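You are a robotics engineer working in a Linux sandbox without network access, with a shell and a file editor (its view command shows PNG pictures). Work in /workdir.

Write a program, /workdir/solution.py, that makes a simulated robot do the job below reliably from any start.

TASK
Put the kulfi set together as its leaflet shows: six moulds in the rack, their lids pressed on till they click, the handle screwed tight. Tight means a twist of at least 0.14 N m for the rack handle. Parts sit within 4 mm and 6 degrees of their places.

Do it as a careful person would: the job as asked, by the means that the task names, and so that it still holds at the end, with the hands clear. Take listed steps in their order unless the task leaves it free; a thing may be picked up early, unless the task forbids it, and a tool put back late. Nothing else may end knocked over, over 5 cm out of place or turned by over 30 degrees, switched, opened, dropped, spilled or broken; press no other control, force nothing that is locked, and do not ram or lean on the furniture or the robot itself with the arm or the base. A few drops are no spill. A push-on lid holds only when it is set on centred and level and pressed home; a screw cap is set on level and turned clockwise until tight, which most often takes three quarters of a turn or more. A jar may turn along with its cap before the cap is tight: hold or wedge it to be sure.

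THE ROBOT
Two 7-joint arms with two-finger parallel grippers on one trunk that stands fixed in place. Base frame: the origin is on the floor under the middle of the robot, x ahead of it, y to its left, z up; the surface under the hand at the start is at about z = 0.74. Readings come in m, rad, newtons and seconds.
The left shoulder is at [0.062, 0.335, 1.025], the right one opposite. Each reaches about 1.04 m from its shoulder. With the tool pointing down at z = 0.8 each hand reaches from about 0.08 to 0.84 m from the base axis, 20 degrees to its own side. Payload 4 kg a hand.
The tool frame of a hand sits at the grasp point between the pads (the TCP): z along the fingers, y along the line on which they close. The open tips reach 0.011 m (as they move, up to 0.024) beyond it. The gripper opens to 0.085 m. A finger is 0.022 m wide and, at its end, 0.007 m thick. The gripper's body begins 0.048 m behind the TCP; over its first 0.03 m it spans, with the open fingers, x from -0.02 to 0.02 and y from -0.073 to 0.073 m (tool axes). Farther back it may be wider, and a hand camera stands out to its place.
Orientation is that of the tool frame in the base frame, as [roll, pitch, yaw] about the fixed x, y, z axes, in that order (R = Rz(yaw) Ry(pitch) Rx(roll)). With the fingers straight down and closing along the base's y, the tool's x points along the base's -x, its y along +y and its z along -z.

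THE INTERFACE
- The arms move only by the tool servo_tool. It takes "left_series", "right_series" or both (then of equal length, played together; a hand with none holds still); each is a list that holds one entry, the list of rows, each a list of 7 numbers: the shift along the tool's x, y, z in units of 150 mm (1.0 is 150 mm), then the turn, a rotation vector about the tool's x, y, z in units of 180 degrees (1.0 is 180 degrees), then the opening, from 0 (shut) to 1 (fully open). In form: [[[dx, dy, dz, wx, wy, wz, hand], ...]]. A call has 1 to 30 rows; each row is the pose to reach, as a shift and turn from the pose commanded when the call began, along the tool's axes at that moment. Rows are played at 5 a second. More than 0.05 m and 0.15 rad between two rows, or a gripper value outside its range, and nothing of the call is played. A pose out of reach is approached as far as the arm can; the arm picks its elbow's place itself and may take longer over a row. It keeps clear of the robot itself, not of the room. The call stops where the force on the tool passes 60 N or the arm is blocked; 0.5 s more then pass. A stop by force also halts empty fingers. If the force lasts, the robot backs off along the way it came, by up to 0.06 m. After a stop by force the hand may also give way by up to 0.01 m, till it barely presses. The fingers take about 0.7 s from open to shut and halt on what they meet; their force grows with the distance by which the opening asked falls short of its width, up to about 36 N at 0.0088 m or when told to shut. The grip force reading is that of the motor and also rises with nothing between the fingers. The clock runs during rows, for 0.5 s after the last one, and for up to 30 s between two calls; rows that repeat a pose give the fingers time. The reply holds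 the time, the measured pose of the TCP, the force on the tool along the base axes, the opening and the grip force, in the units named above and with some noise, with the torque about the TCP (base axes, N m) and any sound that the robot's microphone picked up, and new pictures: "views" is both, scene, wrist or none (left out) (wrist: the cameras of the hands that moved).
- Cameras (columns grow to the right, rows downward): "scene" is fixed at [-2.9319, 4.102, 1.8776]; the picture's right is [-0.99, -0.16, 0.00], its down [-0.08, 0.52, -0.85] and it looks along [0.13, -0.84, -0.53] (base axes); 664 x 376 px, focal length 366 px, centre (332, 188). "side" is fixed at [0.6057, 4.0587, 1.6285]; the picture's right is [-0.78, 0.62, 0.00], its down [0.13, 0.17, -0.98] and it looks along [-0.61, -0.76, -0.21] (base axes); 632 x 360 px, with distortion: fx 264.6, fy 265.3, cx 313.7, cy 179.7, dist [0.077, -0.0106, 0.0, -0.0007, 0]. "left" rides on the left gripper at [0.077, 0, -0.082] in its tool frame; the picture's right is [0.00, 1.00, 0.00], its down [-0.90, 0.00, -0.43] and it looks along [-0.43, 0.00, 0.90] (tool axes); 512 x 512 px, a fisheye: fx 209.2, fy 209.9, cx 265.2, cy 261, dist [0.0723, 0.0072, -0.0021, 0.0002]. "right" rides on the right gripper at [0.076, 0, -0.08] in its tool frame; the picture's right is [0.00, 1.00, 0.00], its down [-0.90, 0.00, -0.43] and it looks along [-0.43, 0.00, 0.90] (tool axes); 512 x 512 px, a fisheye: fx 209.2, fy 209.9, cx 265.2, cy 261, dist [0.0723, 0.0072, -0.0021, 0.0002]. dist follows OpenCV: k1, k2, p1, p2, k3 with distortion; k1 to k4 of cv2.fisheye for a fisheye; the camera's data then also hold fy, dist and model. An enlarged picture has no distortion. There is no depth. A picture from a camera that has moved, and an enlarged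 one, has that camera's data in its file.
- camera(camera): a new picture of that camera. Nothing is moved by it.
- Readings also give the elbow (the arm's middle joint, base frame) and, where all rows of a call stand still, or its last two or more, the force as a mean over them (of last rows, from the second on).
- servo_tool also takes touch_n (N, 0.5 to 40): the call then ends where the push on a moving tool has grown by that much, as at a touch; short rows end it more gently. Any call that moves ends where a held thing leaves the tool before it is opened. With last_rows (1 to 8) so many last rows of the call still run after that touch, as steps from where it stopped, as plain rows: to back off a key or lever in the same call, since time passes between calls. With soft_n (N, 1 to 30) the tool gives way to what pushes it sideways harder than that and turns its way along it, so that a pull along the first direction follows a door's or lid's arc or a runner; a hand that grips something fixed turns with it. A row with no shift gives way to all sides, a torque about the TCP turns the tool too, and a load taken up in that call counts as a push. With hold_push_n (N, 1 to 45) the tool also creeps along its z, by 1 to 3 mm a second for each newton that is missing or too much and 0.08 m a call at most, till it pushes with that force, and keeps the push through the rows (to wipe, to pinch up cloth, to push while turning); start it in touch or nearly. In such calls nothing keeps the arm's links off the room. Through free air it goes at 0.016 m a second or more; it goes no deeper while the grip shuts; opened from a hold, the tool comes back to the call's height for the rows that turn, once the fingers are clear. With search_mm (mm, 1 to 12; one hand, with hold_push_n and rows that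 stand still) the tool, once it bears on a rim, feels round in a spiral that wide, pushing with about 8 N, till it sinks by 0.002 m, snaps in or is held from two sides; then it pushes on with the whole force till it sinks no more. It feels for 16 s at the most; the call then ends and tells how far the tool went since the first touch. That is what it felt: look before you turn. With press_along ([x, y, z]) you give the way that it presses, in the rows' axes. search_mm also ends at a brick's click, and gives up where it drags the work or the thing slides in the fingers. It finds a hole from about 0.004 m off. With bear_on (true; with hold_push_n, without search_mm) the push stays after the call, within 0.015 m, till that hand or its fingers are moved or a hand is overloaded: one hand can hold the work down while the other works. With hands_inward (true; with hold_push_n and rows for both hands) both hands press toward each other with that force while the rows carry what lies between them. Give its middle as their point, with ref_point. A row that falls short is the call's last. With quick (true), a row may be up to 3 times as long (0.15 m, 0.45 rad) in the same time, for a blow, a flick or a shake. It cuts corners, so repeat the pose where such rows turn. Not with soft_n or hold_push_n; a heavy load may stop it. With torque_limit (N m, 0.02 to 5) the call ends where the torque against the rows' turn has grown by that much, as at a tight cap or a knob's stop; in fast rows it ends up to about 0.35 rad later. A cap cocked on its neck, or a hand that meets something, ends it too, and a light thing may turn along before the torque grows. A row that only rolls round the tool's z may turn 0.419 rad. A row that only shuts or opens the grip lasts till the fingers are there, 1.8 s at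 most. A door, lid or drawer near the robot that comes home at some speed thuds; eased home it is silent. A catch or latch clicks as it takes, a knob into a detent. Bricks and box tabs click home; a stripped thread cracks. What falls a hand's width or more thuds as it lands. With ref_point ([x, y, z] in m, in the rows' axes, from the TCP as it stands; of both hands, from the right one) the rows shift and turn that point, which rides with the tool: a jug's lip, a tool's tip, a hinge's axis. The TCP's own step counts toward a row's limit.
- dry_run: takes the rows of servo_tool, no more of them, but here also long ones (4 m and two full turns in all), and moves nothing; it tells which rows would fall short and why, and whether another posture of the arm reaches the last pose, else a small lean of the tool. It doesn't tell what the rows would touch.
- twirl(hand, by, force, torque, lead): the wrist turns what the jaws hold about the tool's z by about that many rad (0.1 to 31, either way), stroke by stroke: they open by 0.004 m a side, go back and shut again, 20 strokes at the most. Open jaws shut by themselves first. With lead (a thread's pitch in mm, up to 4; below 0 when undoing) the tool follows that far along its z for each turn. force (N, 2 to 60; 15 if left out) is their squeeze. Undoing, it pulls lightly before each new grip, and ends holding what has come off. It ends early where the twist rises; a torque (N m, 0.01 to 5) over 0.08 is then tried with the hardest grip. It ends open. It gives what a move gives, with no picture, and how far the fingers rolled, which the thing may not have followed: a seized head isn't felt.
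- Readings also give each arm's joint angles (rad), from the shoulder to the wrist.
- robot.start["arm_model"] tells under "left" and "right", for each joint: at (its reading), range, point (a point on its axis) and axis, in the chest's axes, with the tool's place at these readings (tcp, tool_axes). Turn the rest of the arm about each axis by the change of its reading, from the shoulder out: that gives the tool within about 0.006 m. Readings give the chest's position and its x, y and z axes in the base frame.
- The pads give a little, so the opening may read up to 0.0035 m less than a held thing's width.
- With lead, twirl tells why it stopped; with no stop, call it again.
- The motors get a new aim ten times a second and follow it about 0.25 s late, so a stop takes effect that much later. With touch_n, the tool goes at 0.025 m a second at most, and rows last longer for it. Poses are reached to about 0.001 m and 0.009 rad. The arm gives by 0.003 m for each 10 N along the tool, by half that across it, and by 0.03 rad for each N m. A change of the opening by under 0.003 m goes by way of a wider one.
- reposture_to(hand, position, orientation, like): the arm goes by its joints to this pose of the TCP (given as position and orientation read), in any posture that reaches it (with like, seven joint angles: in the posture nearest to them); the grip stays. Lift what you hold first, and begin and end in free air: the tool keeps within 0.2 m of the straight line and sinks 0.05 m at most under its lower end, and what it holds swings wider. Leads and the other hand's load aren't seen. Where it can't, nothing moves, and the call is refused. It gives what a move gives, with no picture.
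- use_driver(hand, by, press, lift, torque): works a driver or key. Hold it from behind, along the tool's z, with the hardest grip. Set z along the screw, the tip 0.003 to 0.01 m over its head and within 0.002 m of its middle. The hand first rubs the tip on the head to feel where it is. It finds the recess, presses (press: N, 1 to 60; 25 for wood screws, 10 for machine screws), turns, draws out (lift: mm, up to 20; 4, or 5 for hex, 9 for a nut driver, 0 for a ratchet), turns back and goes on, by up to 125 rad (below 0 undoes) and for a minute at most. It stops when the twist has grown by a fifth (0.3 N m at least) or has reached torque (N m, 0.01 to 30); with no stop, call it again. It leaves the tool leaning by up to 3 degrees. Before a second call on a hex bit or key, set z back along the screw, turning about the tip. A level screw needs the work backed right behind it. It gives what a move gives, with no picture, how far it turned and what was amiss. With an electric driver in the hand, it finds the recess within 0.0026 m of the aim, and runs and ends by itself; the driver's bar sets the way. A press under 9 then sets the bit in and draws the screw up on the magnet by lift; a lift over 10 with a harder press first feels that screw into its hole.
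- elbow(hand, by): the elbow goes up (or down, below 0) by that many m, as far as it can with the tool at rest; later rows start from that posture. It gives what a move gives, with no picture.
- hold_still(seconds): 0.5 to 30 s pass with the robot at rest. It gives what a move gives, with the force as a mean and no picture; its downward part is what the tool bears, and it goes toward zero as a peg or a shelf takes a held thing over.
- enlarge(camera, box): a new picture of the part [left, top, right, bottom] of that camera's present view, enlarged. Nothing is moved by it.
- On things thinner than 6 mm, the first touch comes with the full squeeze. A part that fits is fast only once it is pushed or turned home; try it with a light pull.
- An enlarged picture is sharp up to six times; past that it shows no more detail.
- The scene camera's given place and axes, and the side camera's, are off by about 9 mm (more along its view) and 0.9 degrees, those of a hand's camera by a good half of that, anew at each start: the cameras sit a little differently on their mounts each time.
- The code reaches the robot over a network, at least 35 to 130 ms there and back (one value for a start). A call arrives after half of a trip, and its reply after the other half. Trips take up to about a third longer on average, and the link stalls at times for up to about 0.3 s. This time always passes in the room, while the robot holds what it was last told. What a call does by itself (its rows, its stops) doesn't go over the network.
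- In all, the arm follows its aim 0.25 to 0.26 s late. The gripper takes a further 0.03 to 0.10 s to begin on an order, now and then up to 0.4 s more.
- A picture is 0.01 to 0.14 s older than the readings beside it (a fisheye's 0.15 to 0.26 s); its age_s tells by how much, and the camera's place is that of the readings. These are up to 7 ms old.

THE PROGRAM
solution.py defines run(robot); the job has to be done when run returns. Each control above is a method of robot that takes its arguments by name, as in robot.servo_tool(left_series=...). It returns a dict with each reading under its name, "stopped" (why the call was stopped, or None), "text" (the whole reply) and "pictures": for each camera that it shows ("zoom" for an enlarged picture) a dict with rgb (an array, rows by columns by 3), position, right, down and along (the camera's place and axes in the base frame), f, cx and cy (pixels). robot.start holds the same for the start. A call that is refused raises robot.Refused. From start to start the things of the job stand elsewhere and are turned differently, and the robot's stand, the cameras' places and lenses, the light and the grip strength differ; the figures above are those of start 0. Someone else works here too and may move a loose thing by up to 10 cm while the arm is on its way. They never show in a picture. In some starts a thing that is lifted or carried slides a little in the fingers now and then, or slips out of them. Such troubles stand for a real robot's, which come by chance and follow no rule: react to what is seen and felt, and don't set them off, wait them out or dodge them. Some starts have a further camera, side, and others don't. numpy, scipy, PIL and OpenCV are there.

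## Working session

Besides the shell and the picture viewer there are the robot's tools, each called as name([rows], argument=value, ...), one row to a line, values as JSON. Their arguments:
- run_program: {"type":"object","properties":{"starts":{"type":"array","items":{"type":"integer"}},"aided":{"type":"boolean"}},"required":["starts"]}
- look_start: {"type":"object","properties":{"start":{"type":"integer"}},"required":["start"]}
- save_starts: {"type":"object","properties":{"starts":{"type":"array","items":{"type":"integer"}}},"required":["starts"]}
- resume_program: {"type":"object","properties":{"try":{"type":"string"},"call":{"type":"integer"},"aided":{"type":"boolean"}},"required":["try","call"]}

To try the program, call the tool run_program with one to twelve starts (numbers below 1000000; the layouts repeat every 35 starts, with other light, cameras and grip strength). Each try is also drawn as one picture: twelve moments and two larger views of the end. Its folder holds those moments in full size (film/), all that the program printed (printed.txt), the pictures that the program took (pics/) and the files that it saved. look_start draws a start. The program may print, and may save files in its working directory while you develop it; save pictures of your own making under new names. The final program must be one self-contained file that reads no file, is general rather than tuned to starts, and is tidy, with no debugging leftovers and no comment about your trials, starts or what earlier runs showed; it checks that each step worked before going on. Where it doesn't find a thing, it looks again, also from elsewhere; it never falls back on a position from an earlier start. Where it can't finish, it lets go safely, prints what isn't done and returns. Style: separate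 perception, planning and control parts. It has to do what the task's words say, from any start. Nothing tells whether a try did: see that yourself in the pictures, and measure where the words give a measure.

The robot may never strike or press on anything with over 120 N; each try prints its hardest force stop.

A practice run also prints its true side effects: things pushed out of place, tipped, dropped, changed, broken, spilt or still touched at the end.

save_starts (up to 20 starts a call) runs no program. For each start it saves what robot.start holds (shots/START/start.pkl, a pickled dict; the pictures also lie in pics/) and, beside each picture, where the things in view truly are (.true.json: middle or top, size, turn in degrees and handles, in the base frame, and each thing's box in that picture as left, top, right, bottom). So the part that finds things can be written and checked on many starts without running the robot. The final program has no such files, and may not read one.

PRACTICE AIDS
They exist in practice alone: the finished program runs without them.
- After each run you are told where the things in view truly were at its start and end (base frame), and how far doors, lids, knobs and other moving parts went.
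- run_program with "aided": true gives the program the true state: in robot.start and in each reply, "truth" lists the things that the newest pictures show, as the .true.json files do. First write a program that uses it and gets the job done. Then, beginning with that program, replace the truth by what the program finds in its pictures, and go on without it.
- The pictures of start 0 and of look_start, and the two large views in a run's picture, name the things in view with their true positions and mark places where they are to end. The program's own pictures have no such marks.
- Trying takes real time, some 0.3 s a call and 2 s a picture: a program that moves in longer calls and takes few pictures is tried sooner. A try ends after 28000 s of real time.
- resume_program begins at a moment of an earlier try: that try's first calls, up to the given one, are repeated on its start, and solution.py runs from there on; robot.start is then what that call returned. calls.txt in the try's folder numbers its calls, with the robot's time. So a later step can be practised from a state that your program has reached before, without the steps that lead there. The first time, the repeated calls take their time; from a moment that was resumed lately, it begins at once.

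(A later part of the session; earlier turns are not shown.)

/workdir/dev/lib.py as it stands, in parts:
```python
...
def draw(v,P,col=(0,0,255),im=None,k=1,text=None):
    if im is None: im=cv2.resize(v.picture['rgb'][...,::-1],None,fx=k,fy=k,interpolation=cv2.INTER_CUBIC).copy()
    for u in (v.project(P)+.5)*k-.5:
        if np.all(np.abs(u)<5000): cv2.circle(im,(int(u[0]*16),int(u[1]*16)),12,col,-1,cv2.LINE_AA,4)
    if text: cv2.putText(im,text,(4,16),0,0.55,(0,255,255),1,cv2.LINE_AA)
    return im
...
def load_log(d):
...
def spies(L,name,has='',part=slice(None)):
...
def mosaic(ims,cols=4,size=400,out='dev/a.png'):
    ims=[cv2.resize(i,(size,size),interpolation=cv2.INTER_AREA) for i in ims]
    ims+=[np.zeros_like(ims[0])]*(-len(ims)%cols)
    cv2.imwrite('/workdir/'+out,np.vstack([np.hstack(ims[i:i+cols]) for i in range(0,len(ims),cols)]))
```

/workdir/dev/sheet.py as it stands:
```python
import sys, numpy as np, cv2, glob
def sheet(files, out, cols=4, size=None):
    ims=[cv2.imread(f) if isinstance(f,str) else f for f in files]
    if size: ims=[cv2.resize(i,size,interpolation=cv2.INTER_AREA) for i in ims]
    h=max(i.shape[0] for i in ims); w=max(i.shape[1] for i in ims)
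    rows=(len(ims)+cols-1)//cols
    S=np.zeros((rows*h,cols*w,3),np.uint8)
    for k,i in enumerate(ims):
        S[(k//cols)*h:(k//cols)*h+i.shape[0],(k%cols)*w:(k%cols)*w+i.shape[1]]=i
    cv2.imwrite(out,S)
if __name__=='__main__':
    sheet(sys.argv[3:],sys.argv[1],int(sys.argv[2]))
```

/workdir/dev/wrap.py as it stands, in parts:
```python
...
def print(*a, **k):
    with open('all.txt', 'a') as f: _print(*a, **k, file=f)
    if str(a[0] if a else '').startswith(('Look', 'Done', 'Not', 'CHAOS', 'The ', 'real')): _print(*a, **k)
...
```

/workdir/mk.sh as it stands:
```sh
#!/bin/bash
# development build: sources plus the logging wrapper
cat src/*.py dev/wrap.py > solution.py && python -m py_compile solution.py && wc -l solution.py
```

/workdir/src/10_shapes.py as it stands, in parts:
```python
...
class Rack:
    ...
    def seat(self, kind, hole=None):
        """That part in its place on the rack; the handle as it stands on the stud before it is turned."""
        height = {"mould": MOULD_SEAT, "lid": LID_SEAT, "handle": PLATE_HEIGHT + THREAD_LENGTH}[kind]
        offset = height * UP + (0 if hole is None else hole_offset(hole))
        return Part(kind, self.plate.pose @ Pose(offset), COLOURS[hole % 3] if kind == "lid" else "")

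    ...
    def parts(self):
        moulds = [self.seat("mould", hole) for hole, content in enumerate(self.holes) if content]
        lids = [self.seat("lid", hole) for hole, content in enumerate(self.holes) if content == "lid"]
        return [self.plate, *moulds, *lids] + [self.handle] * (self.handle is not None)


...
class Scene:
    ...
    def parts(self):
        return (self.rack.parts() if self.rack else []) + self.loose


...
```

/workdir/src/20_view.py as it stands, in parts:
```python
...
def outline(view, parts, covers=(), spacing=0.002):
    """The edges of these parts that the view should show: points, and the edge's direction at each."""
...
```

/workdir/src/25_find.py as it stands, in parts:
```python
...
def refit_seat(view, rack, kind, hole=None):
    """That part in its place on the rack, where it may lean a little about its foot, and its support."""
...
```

run_program(starts=[140,142,143,145,148,151,154,155], aided=true)

```text
start 140: the program ran to its end; ended at 1559 s after 734 calls; force stops 0; side effects: none; picture: runs/025_start140/film.png
truly, at the start (base frame, m): kulfi rack middle [0.646, -0.131, 0.773], turned -94.0 degrees; kulfi mould middle [0.506, 0.003, 0.752], turned 157.0 degrees; kulfi mould middle [0.57, -0.325, 0.752], turned -33.0 degrees; kulfi mould middle [0.602, 0.036, 0.752], turned 166.0 degrees; kulfi mould middle [0.664, -0.322, 0.752], turned -19.0 degrees; kulfi mould middle [0.683, 0.101, 0.752], turned 140.0 degrees; kulfi mould middle [0.74, -0.349, 0.752], turned -9.0 degrees; green mould lid middle [0.497, -0.087, 0.747], turned 172.0 degrees; yellow mould lid middle [0.458, -0.293, 0.747], turned 173.0 degrees; pink mould lid middle [0.443, 0.127, 0.747], turned 158.0 degrees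; green mould lid middle [0.827, -0.231, 0.747], turned 144.0 degrees; yellow mould lid middle [0.655, 0.206, 0.747], turned -35.0 degrees; pink mould lid middle [0.868, -0.394, 0.747], turned 40.0 degrees; rack handle middle [0.867, -0.078, 0.783], turned 154.0 degrees
truly, at the end (base frame, m): kulfi rack middle [0.646, -0.132, 0.773], turned -94.0 degrees; kulfi mould middle [0.694, -0.163, 0.787], turned 70.0 degrees; kulfi mould middle [0.598, -0.1, 0.787], turned -46.0 degrees; kulfi mould middle [0.651, -0.074, 0.787], turned -64.0 degrees; kulfi mould middle [0.644, -0.189, 0.787], turned 40.0 degrees; kulfi mould middle [0.699, -0.106, 0.787], turned -79.0 degrees; kulfi mould middle [0.595, -0.156, 0.787], turned 73.0 degrees; green mould lid middle [0.651, -0.074, 0.829], turned 162.0 degrees; yellow mould lid middle [0.694, -0.163, 0.829], turned -116.0 degrees; pink mould lid middle [0.699, -0.106, 0.829], turned 50.0 degrees; green mould lid middle [0.644, -0.189, 0.829], turned 115.0 degrees; yellow mould lid middle [0.598, -0.103, 0.83], turned -97.0 degrees; pink mould lid middle [0.595, -0.156, 0.829], turned 9.0 degrees; rack handle middle [0.646, -0.132, 0.845], turned -122.0 degrees
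CHAOS drops mould [ 0.61  -0.185  0.903]
Looking again, since the mould slipped out of the right hand.
Looking again, since the mould is no longer where it was.
CHAOS drops green lid [ 0.632 -0.089  0.907]
Looking again, since the green lid slipped out of the left hand.
Looking again, since the right fingers shut to 0.000 m, which doesn't fit the green lid.
CHAOS drops handle [ 0.585 -0.132  0.93 ]
Looking again, since the handle slipped out of the right hand.
Done; the handle was tightened with 0.20 N m.
real 1512 s, cpu 316 s, 459 MB

start 142: the program ran to its end; ended at 961 s after 394 calls; force stops 0; side effects: none; picture: runs/025_start142/film.png
truly, at the start (base frame, m): kulfi rack middle [0.534, -0.128, 0.773], turned -98.0 degrees; kulfi mould middle [0.463, 0.033, 0.752], turned -178.0 degrees; kulfi mould middle [0.522, -0.29, 0.752], turned -36.0 degrees; kulfi mould middle [0.566, 0.045, 0.752], turned -178.0 degrees; kulfi mould middle [0.608, -0.338, 0.752], turned -19.0 degrees; kulfi mould middle [0.72, 0.05, 0.752], turned 163.0 degrees; kulfi mould middle [0.692, -0.329, 0.752], turned -39.0 degrees; green mould lid middle [0.789, -0.054, 0.747], turned -49.0 degrees; yellow mould lid middle [0.791, -0.325, 0.747], turned -170.0 degrees; pink mould lid middle [0.581, 0.156, 0.747], turned -136.0 degrees; green mould lid middle [0.431, -0.399, 0.747], turned 178.0 degrees; yellow mould lid middle [0.339, 0.105, 0.747], turned 101.0 degrees; pink mould lid middle [0.716, -0.07, 0.747], turned 14.0 degrees; rack handle middle [0.808, 0.065, 0.783], turned -11.0 degrees; pan support middle [0.595, 0.38, 0.766], turned -90.0 degrees; crown cover middle [0.715, 0.255, 0.747], turned -90.0 degrees
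truly, at the end (base frame, m): kulfi rack middle [0.534, -0.128, 0.773], turned -97.0 degrees; kulfi mould middle [0.542, -0.071, 0.787], turned -83.0 degrees; kulfi mould middle [0.48, -0.151, 0.787], turned -36.0 degrees; kulfi mould middle [0.586, -0.105, 0.787], turned -81.0 degrees; kulfi mould middle [0.219, -0.004, 0.752], turned -41.0 degrees; kulfi mould middle [0.528, -0.186, 0.787], turned 8.0 degrees; kulfi mould middle [0.487, -0.094, 0.787], turned -33.0 degrees; green mould lid middle [0.789, -0.054, 0.747], turned -49.0 degrees; yellow mould lid middle [0.791, -0.325, 0.747], turned -170.0 degrees; pink mould lid middle [0.581, 0.156, 0.747], turned -136.0 degrees; green mould lid middle [0.431, -0.399, 0.747], turned 178.0 degrees; yellow mould lid middle [0.339, 0.105, 0.747], turned 101.0 degrees; pink mould lid middle [0.716, -0.07, 0.747], turned 14.0 degrees; rack handle middle [0.808, 0.065, 0.783], turned -11.0 degrees; pan support middle [0.595, 0.38, 0.766], turned -90.0 degrees
CHAOS drops mould [ 0.446 -0.082  0.903]
Looking again, since the mould slipped out of the right hand.
Looking again, since no mould is within reach.
Looking again, since no mould is within reach.
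Looking again, since the mould is no longer where it was.
Looking again, since no mould is within reach.
Not done: put a mould in; put a green lid on; put a green lid on; put a yellow lid on; put a yellow lid on; put a pink lid on; put a pink lid on; put the handle on; screw the handle tight.
real 1093 s, cpu 297 s, 367 MB

start 143: the program ran to its end; ended at 1030 s after 538 calls; force stops 0; side effects: none; picture: runs/025_start143/film.png
truly, at the start (base frame, m): kulfi rack middle [0.618, -0.113, 0.773], turned -92.0 degrees; kulfi mould middle [0.424, -0.071, 0.752], turned 140.0 degrees; kulfi mould middle [0.524, -0.283, 0.752], turned -31.0 degrees; kulfi mould middle [0.551, 0.066, 0.752], turned 140.0 degrees; kulfi mould middle [0.618, -0.303, 0.752], turned -14.0 degrees; kulfi mould middle [0.708, 0.054, 0.752], turned 146.0 degrees; kulfi mould middle [0.696, -0.273, 0.752], turned -27.0 degrees; green mould lid middle [0.803, 0.072, 0.747], turned 7.0 degrees; yellow mould lid middle [0.436, -0.326, 0.747], turned -86.0 degrees; pink mould lid middle [0.698, 0.173, 0.747], turned 103.0 degrees; green mould lid middle [0.748, -0.407, 0.747], turned 63.0 degrees; yellow mould lid middle [0.803, 0.181, 0.747], turned -27.0 degrees; pink mould lid middle [0.764, -0.281, 0.747], turned -24.0 degrees; rack handle middle [0.784, -0.085, 0.783], turned 53.0 degrees; gas stove middle [0.646, 0.66, 0.786], turned -90.0 degrees; pan support middle [0.595, 0.38, 0.766], turned -90.0 degrees
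truly, at the end (base frame, m): kulfi rack middle [0.617, -0.114, 0.773], turned -92.0 degrees; kulfi mould middle [0.667, -0.088, 0.787], turned 157.0 degrees; kulfi mould middle [0.614, -0.172, 0.787], turned -117.0 degrees; kulfi mould middle [0.666, -0.143, 0.787], turned -4.0 degrees; kulfi mould middle [0.566, -0.082, 0.787], turned -48.0 degrees; kulfi mould middle [0.619, -0.057, 0.787], turned 41.0 degrees; kulfi mould middle [0.566, -0.139, 0.787], turned 12.0 degrees; green mould lid middle [0.614, -0.172, 0.829], turned -9.0 degrees; yellow mould lid middle [0.666, -0.143, 0.829], turned -57.0 degrees; pink mould lid middle [0.667, -0.088, 0.829], turned 142.0 degrees; green mould lid middle [0.619, -0.057, 0.829], turned -63.0 degrees; yellow mould lid middle [0.566, -0.082, 0.829], turned -104.0 degrees; pink mould lid middle [0.566, -0.139, 0.829], turned 50.0 degrees; rack handle middle [0.617, -0.114, 0.845], turned -104.0 degrees; pan support middle [0.595, 0.38, 0.766], turned -90.0 degrees
The mould didn't go into its place.
CHAOS drops mould [ 0.563 -0.096  0.904]
Looking again, since the mould slipped out of the right hand.
The mould didn't go into its place.
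CHAOS drops green lid [ 0.604 -0.055  0.91 ]
Looking again, since the green lid slipped out of the right hand.
CHAOS drops handle [ 0.629 -0.114  0.943]
Looking again, since the handle slipped out of the right hand.
Done; the handle was tightened with 0.20 N m.
real 1021 s, cpu 160 s, 367 MB

start 145: the program ran to its end; ended at 1496 s after 689 calls; force stops 0; side effects: none; picture: runs/025_start145/film.png
truly, at the start (base frame, m): kulfi rack middle [0.62, -0.173, 0.773], turned -88.0 degrees; kulfi mould middle [0.449, -0.014, 0.752], turned 175.0 degrees; kulfi mould middle [0.485, -0.38, 0.752], turned -32.0 degrees; kulfi mould middle [0.575, 0.018, 0.752], turned 153.0 degrees; kulfi mould middle [0.6, -0.361, 0.752], turned 7.0 degrees; kulfi mould middle [0.66, -0.009, 0.752], turned 169.0 degrees; kulfi mould middle [0.692, -0.399, 0.752], turned -10.0 degrees; green mould lid middle [0.67, 0.086, 0.747], turned 169.0 degrees; yellow mould lid middle [0.763, -0.319, 0.747], turned -6.0 degrees; pink mould lid middle [0.773, -0.118, 0.747], turned 76.0 degrees; green mould lid middle [0.423, -0.18, 0.747], turned 34.0 degrees; yellow mould lid middle [0.487, 0.076, 0.747], turned -5.0 degrees; pink mould lid middle [0.618, -0.485, 0.747], turned 92.0 degrees; rack handle middle [0.399, -0.383, 0.783], turned 46.0 degrees; crown cover middle [0.715, 0.205, 0.747], turned -90.0 degrees
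truly, at the end (base frame, m): kulfi rack middle [0.623, -0.17, 0.773], turned -90.0 degrees; kulfi mould middle [0.623, -0.229, 0.787], turned 137.0 degrees; kulfi mould middle [0.672, -0.198, 0.787], turned -60.0 degrees; kulfi mould middle [0.675, -0.14, 0.787], turned -75.0 degrees; kulfi mould middle [0.573, -0.141, 0.787], turned -43.0 degrees; kulfi mould middle [0.624, -0.111, 0.787], turned -91.0 degrees; kulfi mould middle [0.574, -0.199, 0.787], turned 30.0 degrees; green mould lid middle [0.624, -0.111, 0.829], turned 151.0 degrees; yellow mould lid middle [0.573, -0.141, 0.829], turned 10.0 degrees; pink mould lid middle [0.675, -0.14, 0.829], turned 137.0 degrees; green mould lid middle [0.623, -0.229, 0.829], turned -71.0 degrees; yellow mould lid middle [0.672, -0.198, 0.829], turned 5.0 degrees; pink mould lid middle [0.574, -0.199, 0.829], turned 124.0 degrees; rack handle middle [0.623, -0.17, 0.845], turned 120.0 degrees; pan support middle [0.595, 0.33, 0.766], turned -90.0 degrees
CHAOS drops mould [ 0.687 -0.18   0.905]
Looking again, since the mould slipped out of the right hand.
Looking again, since the way down isn't free for the left hand.
Looking again, since the mould is no longer where it was.
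CHAOS drops green lid [ 0.651 -0.258  0.91 ]
Looking again, since the green lid slipped out of the right hand.
Looking again, since the green lid had to be pushed into the open.
CHAOS drops handle [ 0.635 -0.13   0.945]
Looking again, since the handle slipped out of the right hand.
Done; the handle was tightened with 0.20 N m.
real 1448 s, cpu 285 s, 423 MB

start 148: the program ran to its end; ended at 1479 s after 629 calls; force stops 0; side effects: none; picture: runs/025_start148/film.png
truly, at the start (base frame, m): kulfi rack middle [0.43, -0.163, 0.773], turned -1.0 degrees; kulfi mould middle [0.501, -0.007, 0.752], turned 168.0 degrees; kulfi mould middle [0.521, -0.357, 0.752], turned -47.0 degrees; kulfi mould middle [0.602, 0.028, 0.752], turned 145.0 degrees; kulfi mould middle [0.744, -0.232, 0.752], turned -39.0 degrees; kulfi mould middle [0.645, -0.088, 0.752], turned 153.0 degrees; kulfi mould middle [0.639, -0.287, 0.752], turned -33.0 degrees; green mould lid middle [0.362, 0.068, 0.747], turned 2.0 degrees; yellow mould lid middle [0.674, -0.454, 0.747], turned -175.0 degrees; pink mould lid middle [0.82, -0.091, 0.747], turned -112.0 degrees; green mould lid middle [0.564, -0.163, 0.747], turned -175.0 degrees; yellow mould lid middle [0.777, 0.115, 0.747], turned 175.0 degrees; pink mould lid middle [0.639, -0.382, 0.747], turned -142.0 degrees; rack handle middle [0.751, -0.128, 0.783], turned 157.0 degrees; crown cover middle [0.715, 0.205, 0.747], turned -90.0 degrees; pan support middle [0.595, 0.33, 0.766], turned -90.0 degrees
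truly, at the end (base frame, m): kulfi rack middle [0.43, -0.163, 0.773], turned 0.0 degrees; kulfi mould middle [0.458, -0.215, 0.787], turned 149.0 degrees; kulfi mould middle [0.372, -0.164, 0.787], turned 16.0 degrees; kulfi mould middle [0.487, -0.164, 0.787], turned -88.0 degrees; kulfi mould middle [0.401, -0.214, 0.787], turned -17.0 degrees; kulfi mould middle [0.458, -0.113, 0.787], turned -89.0 degrees; kulfi mould middle [0.4, -0.114, 0.787], turned -30.0 degrees; green mould lid middle [0.458, -0.113, 0.829], turned -42.0 degrees; yellow mould lid middle [0.674, -0.454, 0.747], turned -175.0 degrees; pink mould lid middle [0.82, -0.091, 0.747], turned -112.0 degrees; green mould lid middle [0.45, -0.158, 0.815], turned -118.0 degrees; yellow mould lid middle [0.777, 0.115, 0.747], turned 175.0 degrees; pink mould lid middle [0.639, -0.382, 0.747], turned -142.0 degrees; rack handle middle [0.751, -0.128, 0.783], turned 157.0 degrees; pan support middle [0.595, 0.33, 0.766], turned -90.0 degrees
CHAOS drops mould [ 0.424 -0.223  0.906]
Looking again, since the mould slipped out of the right hand.
Looking again, since the way down isn't free for the left hand.
CHAOS drops green lid [ 0.414 -0.212  0.91 ]
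Looking again, since the green lid slipped out of the right hand.
Looking again, since no green lid is within reach.
Looking again, since no green lid is within reach.
Looking again, since no green lid is within reach.
Not done: put a green lid on; put a yellow lid on; put a yellow lid on; put a pink lid on; put a pink lid on; put the handle on; screw the handle tight.
real 1506 s, cpu 374 s, 444 MB

start 151: the program ran to its end; ended at 1236 s after 592 calls; force stops 0; side effects: none; picture: runs/025_start151/film.png
truly, at the start (base frame, m): kulfi rack middle [0.577, -0.138, 0.773], turned -92.0 degrees; kulfi mould middle [0.52, 0.058, 0.752], turned 169.0 degrees; kulfi mould middle [0.432, -0.203, 0.752], turned -19.0 degrees; kulfi mould middle [0.607, 0.021, 0.752], turned 143.0 degrees; kulfi mould middle [0.585, -0.317, 0.752], turned -41.0 degrees; kulfi mould middle [0.721, -0.048, 0.752], turned 153.0 degrees; kulfi mould middle [0.725, -0.3, 0.752], turned -52.0 degrees; green mould lid middle [0.798, 0.117, 0.747], turned 102.0 degrees; yellow mould lid middle [0.804, -0.432, 0.747], turned -24.0 degrees; pink mould lid middle [0.805, 0.001, 0.747], turned -6.0 degrees; green mould lid middle [0.434, -0.413, 0.747], turned 38.0 degrees; yellow mould lid middle [0.426, 0.125, 0.747], turned -152.0 degrees; pink mould lid middle [0.716, -0.404, 0.747], turned 46.0 degrees; rack handle middle [0.404, -0.082, 0.783], turned -81.0 degrees; gas stove middle [0.646, 0.66, 0.786], turned -90.0 degrees; pan support middle [0.595, 0.38, 0.766], turned -90.0 degrees
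truly, at the end (base frame, m): kulfi rack middle [0.577, -0.137, 0.773], turned -92.0 degrees; kulfi mould middle [0.58, -0.078, 0.787], turned -75.0 degrees; kulfi mould middle [0.626, -0.166, 0.787], turned 58.0 degrees; kulfi mould middle [0.629, -0.108, 0.787], turned -77.0 degrees; kulfi mould middle [0.528, -0.106, 0.787], turned -17.0 degrees; kulfi mould middle [0.575, -0.193, 0.787], turned 5.0 degrees; kulfi mould middle [0.527, -0.164, 0.787], turned -47.0 degrees; green mould lid middle [0.575, -0.193, 0.829], turned 70.0 degrees; yellow mould lid middle [0.528, -0.106, 0.829], turned 81.0 degrees; pink mould lid middle [0.527, -0.164, 0.829], turned -81.0 degrees; green mould lid middle [0.58, -0.078, 0.829], turned 52.0 degrees; yellow mould lid middle [0.626, -0.166, 0.829], turned 67.0 degrees; pink mould lid middle [0.629, -0.108, 0.829], turned 0.0 degrees; rack handle middle [0.577, -0.137, 0.845], turned 11.0 degrees; pan support middle [0.595, 0.38, 0.766], turned -90.0 degrees
CHAOS drops mould [ 0.573 -0.186  0.905]
Looking again, since the mould slipped out of the left hand.
Looking again, since the way down isn't free for the right hand.
CHAOS drops yellow lid [ 0.618 -0.173  0.907]
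Looking again, since the yellow lid slipped out of the right hand.
CHAOS drops handle [ 0.588 -0.161  0.945]
Looking again, since the handle slipped out of the right hand.
Done; the handle was tightened with 0.20 N m.
real 1295 s, cpu 244 s, 419 MB

start 154: the program ran to its end; ended at 1258 s after 633 calls; force stops 0; side effects: none; picture: runs/025_start154/film.png
truly, at the start (base frame, m): kulfi rack middle [0.652, -0.109, 0.773], turned 179.0 degrees; kulfi mould middle [0.521, 0.043, 0.752], turned 179.0 degrees; kulfi mould middle [0.418, -0.269, 0.752], turned -55.0 degrees; kulfi mould middle [0.62, 0.064, 0.752], turned 165.0 degrees; kulfi mould middle [0.573, -0.279, 0.752], turned -2.0 degrees; kulfi mould middle [0.695, 0.049, 0.752], turned 145.0 degrees; kulfi mould middle [0.659, -0.333, 0.752], turned -32.0 degrees; green mould lid middle [0.357, 0.005, 0.747], turned -141.0 degrees; yellow mould lid middle [0.728, -0.289, 0.747], turned -179.0 degrees; pink mould lid middle [0.409, -0.145, 0.747], turned 43.0 degrees; green mould lid middle [0.38, -0.398, 0.747], turned -140.0 degrees; yellow mould lid middle [0.803, -0.175, 0.747], turned 70.0 degrees; pink mould lid middle [0.497, -0.441, 0.747], turned -57.0 degrees; rack handle middle [0.836, -0.335, 0.783], turned 17.0 degrees; crown cover middle [0.715, 0.255, 0.747], turned -90.0 degrees
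truly, at the end (base frame, m): kulfi rack middle [0.651, -0.11, 0.773], turned 179.0 degrees; kulfi mould middle [0.711, -0.11, 0.787], turned 44.0 degrees; kulfi mould middle [0.622, -0.158, 0.787], turned -2.0 degrees; kulfi mould middle [0.68, -0.161, 0.787], turned 12.0 degrees; kulfi mould middle [0.625, -0.058, 0.787], turned -31.0 degrees; kulfi mould middle [0.681, -0.061, 0.787], turned -76.0 degrees; kulfi mould middle [0.595, -0.108, 0.787], turned -61.0 degrees; green mould lid middle [0.68, -0.161, 0.829], turned -172.0 degrees; yellow mould lid middle [0.711, -0.11, 0.829], turned -164.0 degrees; pink mould lid middle [0.622, -0.158, 0.829], turned -6.0 degrees; green mould lid middle [0.625, -0.058, 0.829], turned -96.0 degrees; yellow mould lid middle [0.595, -0.108, 0.829], turned 144.0 degrees; pink mould lid middle [0.681, -0.061, 0.829], turned 17.0 degrees; rack handle middle [0.651, -0.11, 0.845], turned 171.0 degrees; pan support middle [0.595, 0.38, 0.766], turned -90.0 degrees
CHAOS drops mould [ 0.58  -0.118  0.902]
Looking again, since the mould slipped out of the right hand.
Looking again, since the mould is no longer where it was.
CHAOS drops pink lid [ 0.697 -0.043  0.909]
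Looking again, since the pink lid slipped out of the right hand.
CHAOS drops handle [ 0.609 -0.14   0.939]
Looking again, since the handle slipped out of the right hand.
Looking again, since the way down isn't free for the right hand.
Done; the handle was tightened with 0.20 N m.
real 1296 s, cpu 242 s, 404 MB

start 155: the program ran to its end; ended at 1670 s after 818 calls; force stops 0; side effects: none; picture: runs/025_start155/film.png
truly, at the start (base frame, m): kulfi rack middle [0.578, -0.147, 0.773], turned -90.0 degrees; kulfi mould middle [0.515, 0.091, 0.752], turned 178.0 degrees; kulfi mould middle [0.447, -0.274, 0.752], turned -34.0 degrees; kulfi mould middle [0.615, 0.069, 0.752], turned 161.0 degrees; kulfi mould middle [0.588, -0.298, 0.752], turned -18.0 degrees; kulfi mould middle [0.721, -0.051, 0.752], turned 140.0 degrees; kulfi mould middle [0.685, -0.345, 0.752], turned -6.0 degrees; green mould lid middle [0.792, 0.101, 0.747], turned 72.0 degrees; yellow mould lid middle [0.784, -0.266, 0.747], turned 54.0 degrees; pink mould lid middle [0.528, -0.013, 0.747], turned 48.0 degrees; green mould lid middle [0.498, -0.438, 0.747], turned 107.0 degrees; yellow mould lid middle [0.311, 0.022, 0.747], turned 134.0 degrees; pink mould lid middle [0.417, -0.15, 0.747], turned 73.0 degrees; rack handle middle [0.717, -0.196, 0.783], turned -108.0 degrees; crown cover middle [0.715, 0.255, 0.747], turned -90.0 degrees; pan support middle [0.595, 0.38, 0.766], turned -90.0 degrees
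truly, at the end (base frame, m): kulfi rack middle [0.578, -0.143, 0.773], turned -91.0 degrees; kulfi mould middle [0.579, -0.087, 0.787], turned -72.0 degrees; kulfi mould middle [0.628, -0.174, 0.787], turned -136.0 degrees; kulfi mould middle [0.627, -0.115, 0.787], turned -106.0 degrees; kulfi mould middle [0.53, -0.113, 0.787], turned -31.0 degrees; kulfi mould middle [0.577, -0.202, 0.787], turned 12.0 degrees; kulfi mould middle [0.526, -0.172, 0.787], turned 15.0 degrees; green mould lid middle [0.579, -0.087, 0.829], turned 78.0 degrees; yellow mould lid middle [0.53, -0.113, 0.829], turned 69.0 degrees; pink mould lid middle [0.627, -0.115, 0.829], turned -29.0 degrees; green mould lid middle [0.577, -0.202, 0.829], turned 125.0 degrees; yellow mould lid middle [0.628, -0.174, 0.829], turned 29.0 degrees; pink mould lid middle [0.526, -0.172, 0.829], turned 44.0 degrees; rack handle middle [0.578, -0.143, 0.845], turned -159.0 degrees; pan support middle [0.595, 0.38, 0.766], turned -90.0 degrees
CHAOS drops mould [ 0.632 -0.193  0.904]
Looking again, since the mould slipped out of the right hand.
The mould didn't go into its place.
Looking again, since the tries to put a mould in lead nowhere.
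CHAOS drops pink lid [ 0.608 -0.116  0.908]
Looking again, since the pink lid slipped out of the right hand.
CHAOS drops handle [ 0.543 -0.161  0.944]
Looking again, since the handle slipped out of the right hand.
Looking again, since the handle had to be pushed into the open.
Done; the handle was tightened with 0.20 N m.
real 1639 s, cpu 356 s, 514 MB
```

```bash
cd /workdir && ./mk.sh; grep -n "yellow" -A9 runs/025_start140/all.txt | grep -v survey | sed -n 1,60p | cut -c1-200; echo ------; grep -v "^   survey" runs/025_start142/all.txt | tail -40 | cut -c1-220
```

```text
2119 solution.py
6-left picks mould at [0.684 0.101 0.752] slant 72 tilt -0.0 cost 0.96
7-   part 0.78 [-0.9 -0.5  0. ]
8-   load 0.82 [-2.2  0.3  0.2] [-0.1 -0.7 -0.2]
9-   rack 0.95 [0.5 0.5 0. ] 0.0
10-   load 0.79 [ 0.4 -0.3 -0.2] [-0.   0.1 -0.1]
11-   in [-1.1 -1.  -0. ] [0.  0.5 1.1]
12-   seat mould 5 0.5 [-1.8 -1.5 -0.2]
13-left picks mould at [0.602 0.035 0.752] slant 64 tilt -0.0 cost 1.52
14-   part 0.67 [ 0.3 -0.3  0. ]
--
46-right picks mould at [ 0.645 -0.156  0.806] slant 72 tilt -0.0 cost 5.49 spare 0.035 0.008 0.0
47-   part 0.79 [-0.6 -0.7  0. ]
48-   load 0.79 [ 1.8  0.9 -0.4] [-0.  -0.6 -0.1]
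49-   put down at [0.54  0.033 0.775] 6.53
50-right picks mould at [0.54  0.04  0.752] slant 64 tilt -0.0 cost 2.07
51-      near mould 0.19
52-Looking again, since the mould is no longer where it was.
53-   rack quality 0.31 [np.float64(0.81), np.float64(0.81), np.float64(0.7)]
54-   rack 0.87 [0.1 0.4 0. ] 0.0
--
57-left picks mould at [0.563 0.042 0.752] slant 64 tilt -0.0 cost 2.55
58-   part 0.66 [-0.2  0.2  0. ]
59-   load 0.87 [-2.5 -1.  -0.2] [-0.1  0.5 -0.2]
60-   rack 0.94 [0.4 0.3 0. ] 0.2
61-   load 0.85 [ 0.6  0.3 -0. ] [-0.1 -0.  -0.2]
62-   in [2.5 0.5 0.7] [-0.8 -0.8  0.4]
63-   seat mould 3 0.73 [ 2.   0.8 -0.4]
64-right picks mould at [ 0.74  -0.348  0.752] slant 80 tilt -0.0 cost 3.78
65-   part 0.65 [ 0.7 -1.   0. ]
--
84-right picks green lid at [ 0.629 -0.088  0.838] slant 10 tilt -1.0 cost 1.5
85-   part 0.71 [-0.1 -0.1  0. ]
86-   load 0.87 [0.9 0.9 0.7] [1.7 0.8 0.3]
87-   rack 0.74 [-0.7 -0.2  0. ] 0.3
88-   seat mould 0 0.78 [ 0.4 -0.1 -0. ]
89-   load 0.88 [-0.2 -0.2  0.6] [0.3 0.2 0.1]
90-   press True [-0.8  0.  -0.2] [-1.4 -0.1  4.4]
91-   seat lid 0 0.87 [ 1.  -0.4 -0.2]
92-right picks green lid at [ 0.827 -0.231  0.747] slant 10 tilt 0.0 cost 1.3
--
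100-right picks green lid at [ 0.846 -0.15   0.747] slant 20 tilt 0.0 cost 2.36
101-   part 0.82 [-0.4 -0.3  0. ]
102-   load 0.9 [0.9 0.6 1.2] [ 0.2 -0.2  0.1]
103-   rack 0.87 [ 0.4 -0.   0. ] 0.4
104-   seat mould 3 0.95 [ 0.4  0.3 -0.1]
105-   load 0.88 [-0.  -0.1 -0.4] [0.1 0.3 0. ]
106-   press True [ 0.3  1.8 -0.2] [-0.8 -2.1  8.4]
107-   seat lid 3 0.92 [ 0.7  0.5 -0.3]
108:right picks yellow lid at [ 0.458 -0.293  0.747] slant 0 tilt 0.0 cost 0.75
109-   part 0.84 [-0.4  0.3  0. ]
110-   load 0.9 [0.2 0.5 0.8] [0.3 0.3 0. ]
111-   rack 0.75 [0.  0.1 0. ] 0.6
112-   seat mould 4 0.76 [-0.3  0.6  0.1]
113-   load 0.87 [-0.   0.2  0.2] [0.2 0.2 0. ]
114-   press True [ 0.3  0.2 -0.3] [-1.3  0.2  6.2]
115-   seat lid 4 0.92 [-0.5  0.6  0.1]
116:left picks yellow lid at [0.656 0.206 0.747] slant 0 tilt 0.0 cost 1.73
117-   part 0.84 [-0.6  0.4  0. ]
118-   load 0.93 [-1.4 -0.6 -0.8] [0.5 0.1 0. ]
119-   rack 0.86 [-0.4 -0.2  0. ] 0.2
------
   seat mould 2 0.8 [-0.  -1.  -0.2]
right picks mould at [ 0.608 -0.336  0.752] slant 80 tilt -0.0 cost 2.9
   part 0.69 [-0.1 -1.2  0. ]
   load 0.83 [ 2.  -0.6 -0.4] [0.  0.4 0. ]
CHAOS drops mould [ 0.446 -0.082  0.903]
Looking again, since the mould slipped out of the right hand.
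   rack quality 0.51 [np.float64(0.86), np.float64(0.87), np.float64(0.75)]
   rack 0.87 [ 0.  -0.2  0. ] 0.0
   hole 0 0.89 0.31 'mould';   hole 1 0.22 0.13 '';   hole 2 0.82 0.3 'mould';   hole 3 0.76 0.32 'mould';   hole 4 0.22 0.12 '';   hole 5 0.9 0.24 'mould';   handle 0.15 False
right picks mould at [ 0.693 -0.328  0.752] slant -72 tilt -10.0 cost 3.59
   part 0.71 [-0.1 -1.2  0. ]
   load 0.88 [-0.1 -0.1  1.8] [-0.1  1.2  0.3]
   rack 0.68 [-0.8 -0.2  0. ] 0.1
   load 0.75 [-0.5 -0.5 -0. ] [-0.1 -0.1  0.2]
   in [ 0.9 -1.5  0.6] [-0.4 -0.4  0.5]
   seat mould 1 0.58 [-0.7 -1.8  0.2]
Looking again, since no mould is within reach.
   rack quality 0.52 [np.float64(0.9), np.float64(0.89), np.float64(0.84)]
   rack 0.85 [-0.  -0.1  0. ] 0.2
   hole 0 0.87 0.27 'mould';   hole 1 0.8 0.28 'mould';   hole 2 0.84 0.36 'mould';   hole 3 0.75 0.39 'mould';   hole 4 0.22 0.12 '';   hole 5 0.89 0.26 'mould';   handle 0.16 False
   further
Looking again, since no mould is within reach.
   rack quality 0.53 [np.float64(0.84), np.float64(0.83), np.float64(0.81)]
   rack 0.88 [-0.3 -0.6  0. ] 0.0
   hole 0 0.9 0.25 'mould';   hole 1 0.79 0.28 'mould';   hole 2 0.89 0.32 'mould';   hole 3 0.84 0.37 'mould';   hole 4 0.19 0.11 '';   hole 5 0.91 0.32 'mould';   handle 0.1 False
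   further
   round the rack {'mould': 1}
      on rack mould [-0.003 -0.044  0.11 ] [-0.11 -0.31 -0.94] 0.45 1.0
right picks mould at [ 0.531 -0.172  0.85 ] slant 120 tilt -13.0 cost 8.01
      near mould 0.29
Looking again, since the mould is no longer where it was.
   rack quality 0.48 [np.float64(0.86), np.float64(0.85), np.float64(0.84)]
   rack 0.91 [-0.1 -0.6  0. ] 0.3
   hole 0 0.89 0.13 'mould';   hole 1 0.88 0.3 'mould';   hole 2 0.79 0.23 'mould';   hole 3 0.87 0.23 'mould';   hole 4 0.17 0.13 '';   hole 5 0.9 0.27 'mould';   handle 0.13 False
   further
   round the rack {'mould': 1}
      on rack mould [-0.068 -0.029  0.017] [ 0.15 -0.01  0.99] 0.52 0.19
Looking again, since no mould is within reach.
Not done: put a mould in; put a green lid on; put a green lid on; put a yellow lid on; put a yellow lid on; put a pink lid on; put a pink lid on; put the handle on; screw the handle tight.
real 1093 s, cpu 297 s, 367 MB
```

```bash
cd /workdir && grep -v "^   survey" runs/025_start155/all.txt | grep -n -E "picks|put down|Looking|The|CHAOS|   in|pushes" | cut -c1-200 | head -70; ls runs/025_start140
```

```text
6:left picks mould at [0.616 0.069 0.752] slant 64 tilt -0.0 cost 0.93
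11:   in [ 0.6 -0.3 -2.4] [-0.7 -0.4  0.1]
13:left picks mould at [0.515 0.091 0.752] slant 64 tilt -0.0 cost 1.34
18:   in [-0.1  0.  -0.2] [0.2 0.1 0.9]
20:right picks mould at [ 0.447 -0.274  0.752] slant 72 tilt -0.0 cost 1.63
23:CHAOS drops mould [ 0.632 -0.193  0.904]
24:Looking again, since the mould slipped out of the right hand.
31:right picks mould at [ 0.607 -0.156  0.806] slant 80 tilt -0.0 cost 5.79 spare 0.02 0.008 0.0
34:   put down at [0.456 0.065 0.773] 6.66
35:left picks mould at [0.44  0.08  0.752] slant 64 tilt -0.0 cost 2.2
40:   in [-0.8 -1.1 -0. ] [ 0.6 -0.2  0.4]
42:left picks mould at [ 0.721 -0.051  0.752] slant 64 tilt -10.0 cost 2.1
47:   in [ 0.6 -0.4 -0.5] [-0.9  0.1  2.2]
49:right picks mould at [ 0.589 -0.298  0.752] slant 72 tilt -0.0 cost 2.44
54:   in [-0.3  0.2  6.9] [ 0.5 -0.2  0.2]
55:The mould didn't go into its place.
58:   in [0.5 1.1 0.3] [ 0.4  1.1 -0.2]
60:right picks mould at [ 0.678 -0.347  0.752] slant 90 tilt -0.0 cost 5.65
64:   put down at [ 0.415 -0.302  0.772] 6.75
65:right picks mould at [ 0.44  -0.28   0.752] slant 80 tilt -0.0 cost 5.63
68:   put down at [ 0.414 -0.302  0.773] 6.69
69:right picks mould at [ 0.44  -0.28   0.752] slant 80 tilt -0.0 cost 5.61
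72:   put down at [ 0.415 -0.301  0.771] 6.69
73:right picks mould at [ 0.44  -0.28   0.752] slant 80 tilt -0.0 cost 5.61
76:   put down at [ 0.415 -0.301  0.772] 6.69
77:right picks mould at [ 0.44  -0.28   0.752] slant 80 tilt -0.0 cost 5.61
80:Looking again, since the tries to put a mould in lead nowhere.
84:   put down at [0.594 0.101 0.772] 6.82
85:left picks mould at [0.62  0.08  0.752] slant 64 tilt -0.0 cost 3.14
90:   in [-1.2 -0.4 -2. ] [ 0.5  0.  -0.3]
92:left picks green lid at [0.793 0.101 0.747] slant 10 tilt 0.0 cost 1.49
100:right picks green lid at [ 0.498 -0.438  0.747] slant -15 tilt 0.0 cost 2.21
108:right picks yellow lid at [0.311 0.022 0.747] slant 0 tilt 0.0 cost 0.78
116:right picks yellow lid at [ 0.784 -0.266  0.747] slant 10 tilt 0.0 cost 1.79
124:right picks pink lid at [ 0.528 -0.013  0.747] slant 0 tilt 0.0 cost 0.76
127:CHAOS drops pink lid [ 0.608 -0.116  0.908]
128:Looking again, since the pink lid slipped out of the right hand.
136:right picks pink lid at [ 0.61  -0.114  0.842] slant 0 tilt -1.0 cost 1.95
144:right picks pink lid at [ 0.417 -0.15   0.747] slant 0 tilt 0.0 cost 1.75
152:right picks handle at [ 0.717 -0.196  0.783] slant 10 tilt 0.0 cost 0.58
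155:CHAOS drops handle [ 0.543 -0.161  0.944]
156:Looking again, since the handle slipped out of the right hand.
164:left pushes handle at [ 0.651 -0.019  0.783] [0.0097 0.0592 0.    ] [-0.0044 -0.0043 -1.    ]
166:Looking again, since the handle had to be pushed into the open.
170:left picks handle at [0.661 0.051 0.755] slant 80 tilt -0.0 cost 3.49
all.txt
calls.txt
film
film.png
log.pkl
pics
printed.txt
solution.py
```

```bash
cd /workdir && grep "survey" runs/025_start142/all.txt | grep -o "('mould', \[[^]]*\])" | tail -8; cat dev/k6.py | head -50; sed -n 119,128p runs/025_start140/all.txt | cut -c1-150; grep -n "hole 0" runs/025_start140/all.txt | tail -1
```

```text
('mould', [0.608, -0.336, 0.752])
('mould', [0.721, 0.05, 0.752])
('mould', [0.694, -0.329, 0.752])
('mould', [0.22, -0.004, 0.752])
('mould', [0.693, -0.328, 0.752])
('mould', [0.22, -0.004, 0.752])
('mould', [0.531, -0.172, 0.85])
('mould', [0.219, -0.004, 0.752])
from fake import *
for d,r,p in pickle.load(open('dev/stuck.pkl','rb')):
    rack=Rack(Part('rack',Pose(r[0],r[1])),r[2]); part0=Part(p[0],Pose(p[1],p[2]),p[3])
    for part in ([part0,upturned(part0)] if part0.kind=='lid' else [part0]):
        j=Job(Fake(int(d)%35)); j.scene=Scene(-0.5,Pose(np.array([0.9,-.15,.74])),rack,[part]); t=time.time()
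        def show(arm,part,ap):
            c=ap.choice; print(d,part.name,part.pose.axis.round(1),arm.hand,round(ap.cost,2),ap.goal.axis.round(2),(c[0].height,c[0].lift,c[0].give,c[1],c[2].round(2)),'cpu',round(time.time()-t),flush=True)
        j.pick=show; j.push=lambda *a: print(d,'push')
        try: j.fetch(part.name)
        except Mishap as m: print(d,m,round(time.time()-t))
   rack 0.86 [-0.4 -0.2  0. ] 0.2
   seat mould 1 0.75 [ 1.2  1.  -0.2]
   load 0.94 [-0.1  0.5  0.1] [ 0.1 -0.2  0. ]
   press True [-1.2 -1.3  0.3] [ 1.5 -0.1  5.9]
   seat lid 1 0.9 [ 0.2 -0.2 -0.3]
right picks pink lid at [0.442 0.127 0.747] slant 0 tilt 0.0 cost 0.86
   part 0.81 [1.7 0.3 0. ]
   load 0.89 [-0.8  0.6 -0.1] [0.4 0.1 0. ]
   rack 0.77 [-0.1  0.5  0. ] 0.3
   seat mould 5 0.74 [-1.2 -1.7  0.1]
147:   hole 0 0.3 0.86 'lid';   hole 1 0.27 0.88 'lid';   hole 2 0.28 0.81 'lid';   hole 3 0.31 0.82 'lid';   hole 4 0.24 0.85 'lid';   hole 5 0.25 0.87 'lid';   handle 0.15 False
```

```bash
cd /workdir && cat dev/lib.py dev/sub.py; cat dev/fake.py | head -40
```

```text
import glob,pickle,sys,json,time,os
import numpy as np
np.set_printoptions(precision=4,suppress=True,linewidth=170)
sys.path.insert(0,'/workdir/dev')
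from sheet import sheet
for _f in sorted(glob.glob('/workdir/src/*.py')):
    exec(compile(open(_f).read(),_f,'exec'))
def mkview(r,hand,mount=np.zeros(6),key=None):
    pics=r['pictures']; pic=pics[key] if key else pics.get('zoom') or pics[hand]
    return View(pic,np.asarray(mount),Pose(np.array(r[hand+'_position']),Rotation.from_euler('xyz',r[hand+'_orientation']).as_matrix()),r[hand+'_grip_width'])
def draw(v,P,col=(0,0,255),im=None,k=1,text=None):
    if im is None: im=cv2.resize(v.picture['rgb'][...,::-1],None,fx=k,fy=k,interpolation=cv2.INTER_CUBIC).copy()
    for u in (v.project(P)+.5)*k-.5:
        if np.all(np.abs(u)<5000): cv2.circle(im,(int(u[0]*16),int(u[1]*16)),12,col,-1,cv2.LINE_AA,4)
    if text: cv2.putText(im,text,(4,16),0,0.55,(0,255,255),1,cv2.LINE_AA)
    return im
def truth_of(s):
    T={}
    for f in glob.glob(f'/workdir/shots/{s}/pics/*.true.json'):
        for t in json.load(open(f))['things']: T[(t['name'],tuple(t['centre']))]=t
    return list(T.values())
def start_views(s):
    st=pickle.load(open(f'/workdir/shots/{s}/start.pkl','rb')); return [mkview(st,h) for h in HANDS]
def load_log(d):
    import glob
    d=d if os.path.isdir(d) else glob.glob(f'/workdir/runs/{d}')[0]
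    L=pickle.load(open(d+'/log.pkl','rb'))
    L=[l[:3] for l in L]; last={}
    for n,a,r in L:
        if isinstance(r,dict):
            for k,v in last.items(): r.setdefault(k,v)
            last={k:v for k,v in r.items() if k.startswith(('left_','right_'))}
    for n,a,r in L:
        if isinstance(r,dict):
            for p in (r.get('pictures') or {}).values(): p['rgb']=cv2.imdecode(np.frombuffer(p['rgb'],np.uint8),1)
    return L
def load_survey(d):
    V,M,w=pickle.load(open(glob.glob(f'/workdir/runs/{d}')[0]+'/survey.pkl','rb'))
    L=load_log(d); hands=[a['camera'] for n,a,r in L if n=='camera'][-len(V):]
    return [View(p,M[HANDS.index(h)],Pose(tp,tR),wd) for (p,tp,tR,wd),h in zip(V,hands)],w
def spies(L,name,has='',part=slice(None)):
    memo={}
    def back(x):
        if isinstance(x,tuple) and x and isinstance(x[0],str) and x[0]=='view':
            key=(x[1],x[2].tobytes())
            if key not in memo: memo[key]=back1(x)
            return memo[key]
        return back1(x)
    def back1(x):
        if isinstance(x,tuple) and x and isinstance(x[0],str):
            if x[0]=='view':
                n,a,r=L[x[1]]; pics=r['pictures']; pic=pics.get('zoom') or pics[a.get('camera') or min(HANDS,key=lambda h:np.linalg.norm(np.array(r[h+'_position'])-x[5]))]
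                v=View(pic,x[2],Pose(x[5],x[6]),x[7],x[3],back(x[4])); v.index=x[1]; return v
            if x[0]=='part': return Part(x[1],Pose(x[2],x[3]),x[4])
            if x[0]=='rack': return Rack(back(x[1]),x[2],0.0 if isinstance(x[3],tuple) else x[3])
            if x[0]=='scene': return Scene(x[1],x[2] and Pose(*x[2]),back(x[3]),back(x[4]),clutter=x[5])
        if isinstance(x,list): return [back(y) for y in x]
        return x
    return [(back(r[0]),back(r[1])) for r in [r for n,a,r in L if n=='spy' and a==name and has in str(r[1])][part]]
def mosaic(ims,cols=4,size=400,out='dev/a.png'):
    ims=[cv2.resize(i,(size,size),interpolation=cv2.INTER_AREA) for i in ims]
    ims+=[np.zeros_like(ims[0])]*(-len(ims)%cols)
    cv2.imwrite('/workdir/'+out,np.vstack([np.hstack(ims[i:i+cols]) for i in range(0,len(ims),cols)]))
def sub(path, pairs):
    s=open(path).read()
    for a,b in pairs:
        if isinstance(a,tuple):
            i=s.index(a[0]); j=s.index(a[1],i) if a[1] else len(s); s=s[:i]+b+s[j:]
        else:
            assert a in s,a
            s=s.replace(a,b)
    open(path,'w').write(s)
"""kinematic stand-in for planning tests"""
from lib import *
class Fake:
    class Refused(Exception): pass
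    def __init__(s,n):
        s.start=pickle.load(open(f'/workdir/shots/{n}/start.pkl','rb')); s.r={k:v for k,v in s.start.items() if k!='pictures'}; s.r['stopped']=None; s.r['text']=''
        s.K={h:Kinematics(s.start['arm_model'][h],np.array(s.start['chest position'])) for h in HANDS}; s.t=0; s.n=0
    def setq(s,h,q):
        P=s.K[h].pose(q); s.r[h+'_joint angles']=q; s.r[h+'_position']=P.p; s.r[h+'_orientation']=Rotation.from_matrix(P.R).as_euler('xyz')
    def reposture_to(s,hand,position,orientation,like):
        s.t+=1+2.9*np.abs(np.array(like)-s.r[hand+'_joint angles']).max(); s.n+=1; s.setq(hand,np.array(like)); return dict(s.r)
    def hold_still(s,seconds): s.t+=seconds; return dict(s.r)
    def servo_tool(s,views=None,left_series=None,right_series=None,**k):
        for h,ser in (('left',left_series),('right',right_series)):
            if not ser: continue
            q=np.array(s.r[h+'_joint angles']); P=s.K[h].pose(q); assert len(ser[0])<=30
            for row in ser[0]:
                row=np.array(row); q,m=s.K[h].settle(q[None],P@Pose(row[:3]*.15,turn(row[3:6]*np.pi))); q=q[0]
                if m[0]>2e-3 or s.K[h].slack(q)<0.02: print('   !! short',h,m,s.K[h].slack(q))
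            s.setq(h,q); s.r[h+'_grip_width']=max(row[6]*0.085,getattr(s,'thing',0) if row[6]==0 else 0); s.t+=.5+.2*len(ser[0]); s.n+=1
        return dict(s.r)
    def camera(s,camera): return dict(s.r,pictures=s.start['pictures'])
    def enlarge(s,camera,box): return dict(s.r,pictures={'zoom':s.start['pictures'][camera]})
```

```bash
cd /workdir && sed -n 136,175p runs/025_start140/all.txt | cut -c1-190; ls runs/025_start140/film; cat > dev/t1.py <<'E'
from lib import *
L=load_log('025_start140')
S=spies(L,'refit_rack',part=slice(-4,None))
ims=[]
for (views,rack,reach),(r2,sup) in S:
    v=views[0]
    im=draw(v,outline(v,r2.parts())[0][::2],k=1)
    ims.append(im)
    out=[]
    for h in range(6):
        p,s=refit_seat(v,r2,'lid',h); out.append(((p.middle-r2.seat('lid',h).middle)*1000).round(1)[:2].tolist()+[round(float(s),2)])
    print(v.index,round(sup,2),out)
mosaic(ims,2,600)
E
python dev/t1.py
```

```text
   seat mould 2 0.94 [ 0.3  0.7 -0. ]
   load 0.85 [ 0.1 -0.1  0.2] [-0.   0.2 -0. ]
   press True [ 1.7  0.  -0. ] [-2.9 -0.9  6. ]
   seat lid 2 0.93 [ 0.7  0.5 -0.2]
right picks handle at [ 0.867 -0.079  0.783] slant 28 tilt 0.0 cost 0.97
   part 0.88 [-0.2  0.1  0. ]
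   load 0.74 [-0.6  1.  -1.3] [2.2 0.2 1.2]
CHAOS drops handle [ 0.585 -0.132  0.93 ]
Looking again, since the handle slipped out of the right hand.
   rack quality 0.3 [np.float64(0.67), np.float64(0.74), np.float64(0.72)]
   rack 0.82 [0.4 0.2 0. ] 0.2
   hole 0 0.3 0.86 'lid';   hole 1 0.27 0.88 'lid';   hole 2 0.28 0.81 'lid';   hole 3 0.31 0.82 'lid';   hole 4 0.24 0.85 'lid';   hole 5 0.25 0.87 'lid';   handle 0.15 False
   further
   round the rack {'handle': 1}
      on rack handle [-0.1   -0.053  0.014] [-0.1   0.99  0.02] 0.6 0.75
   survey -0.49199999999999977 [ 0.6464 -0.131   0.74  ] [('handle', [0.546, -0.184, 0.754])] 0
right picks handle at [ 0.546 -0.184  0.754] slant -110 tilt 17.0 cost 11.56 spare 0.038 0.004 0.0
   part 0.67 [-0.1  2.3  0. ]
   load 0.68 [ 2.5  0.4 -2. ] [-0.3 -0.7 -0.9]
   put down at [ 0.506 -0.     0.777] 6.52
left picks handle at [0.5   0.    0.755] slant 45 tilt -0.0 cost 1.89
   part 0.7 [ 1.2 -4.4  0. ]
   load 0.76 [-0.7 -0.4 -0.9] [-0.  -0.1 -0. ]
   rack 0.75 [-0.3  0.3  0. ] 0.0
   load 0.83 [0.4 0.3 0.4] [ 0.  -0.1  0. ]
   stud [ 0.5 -1.  -0.1] [-0.4  0.6 -0.1]
   rack 0.63 [ 0.1 -1.7  0. ] 1.2
   seat handle None 0.86 [ 0.5  0.4 -0.2]
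Done; the handle was tightened with 0.20 N m.
real 1512 s, cpu 316 s, 459 MB
00_0s.png
01_45s.png
02_88s.png
03_186s.png
04_262s.png
05_363s.png
06_526s.png
07_734s.png
08_956s.png
09_1179s.png
10_1380s.png
11_1559s.png
1164 0.75 [[0.5, 0.1, 0.91], [-0.0, -0.4, 0.64], [-0.4, 0.7, 0.9], [0.8, 0.1, 0.9], [-0.0, 0.5, 0.78], [0.5, -0.2, 0.79]]
1187 0.7 [[0.1, -0.9, 0.71], [-0.5, -3.6, 0.72], [-0.1, 1.5, 0.79], [0.5, 1.0, 0.73], [-0.1, -0.5, 0.6], [0.0, 0.0, 0.0]]
1201 0.75 [[0.0, 0.0, 0.0], [0.0, 0.0, 0.0], [0.6, 0.8, 0.79], [1.7, 0.5, 0.87], [-0.0, 0.7, 0.82], [0.1, 0.3, 0.74]]
1211 0.63 [[1.5, 0.4, 0.76], [-0.6, -2.7, 0.89], [0.4, 1.8, 0.73], [1.0, 0.9, 0.68], [-0.6, 0.4, 0.71], [0.2, -0.1, 0.64]]
```

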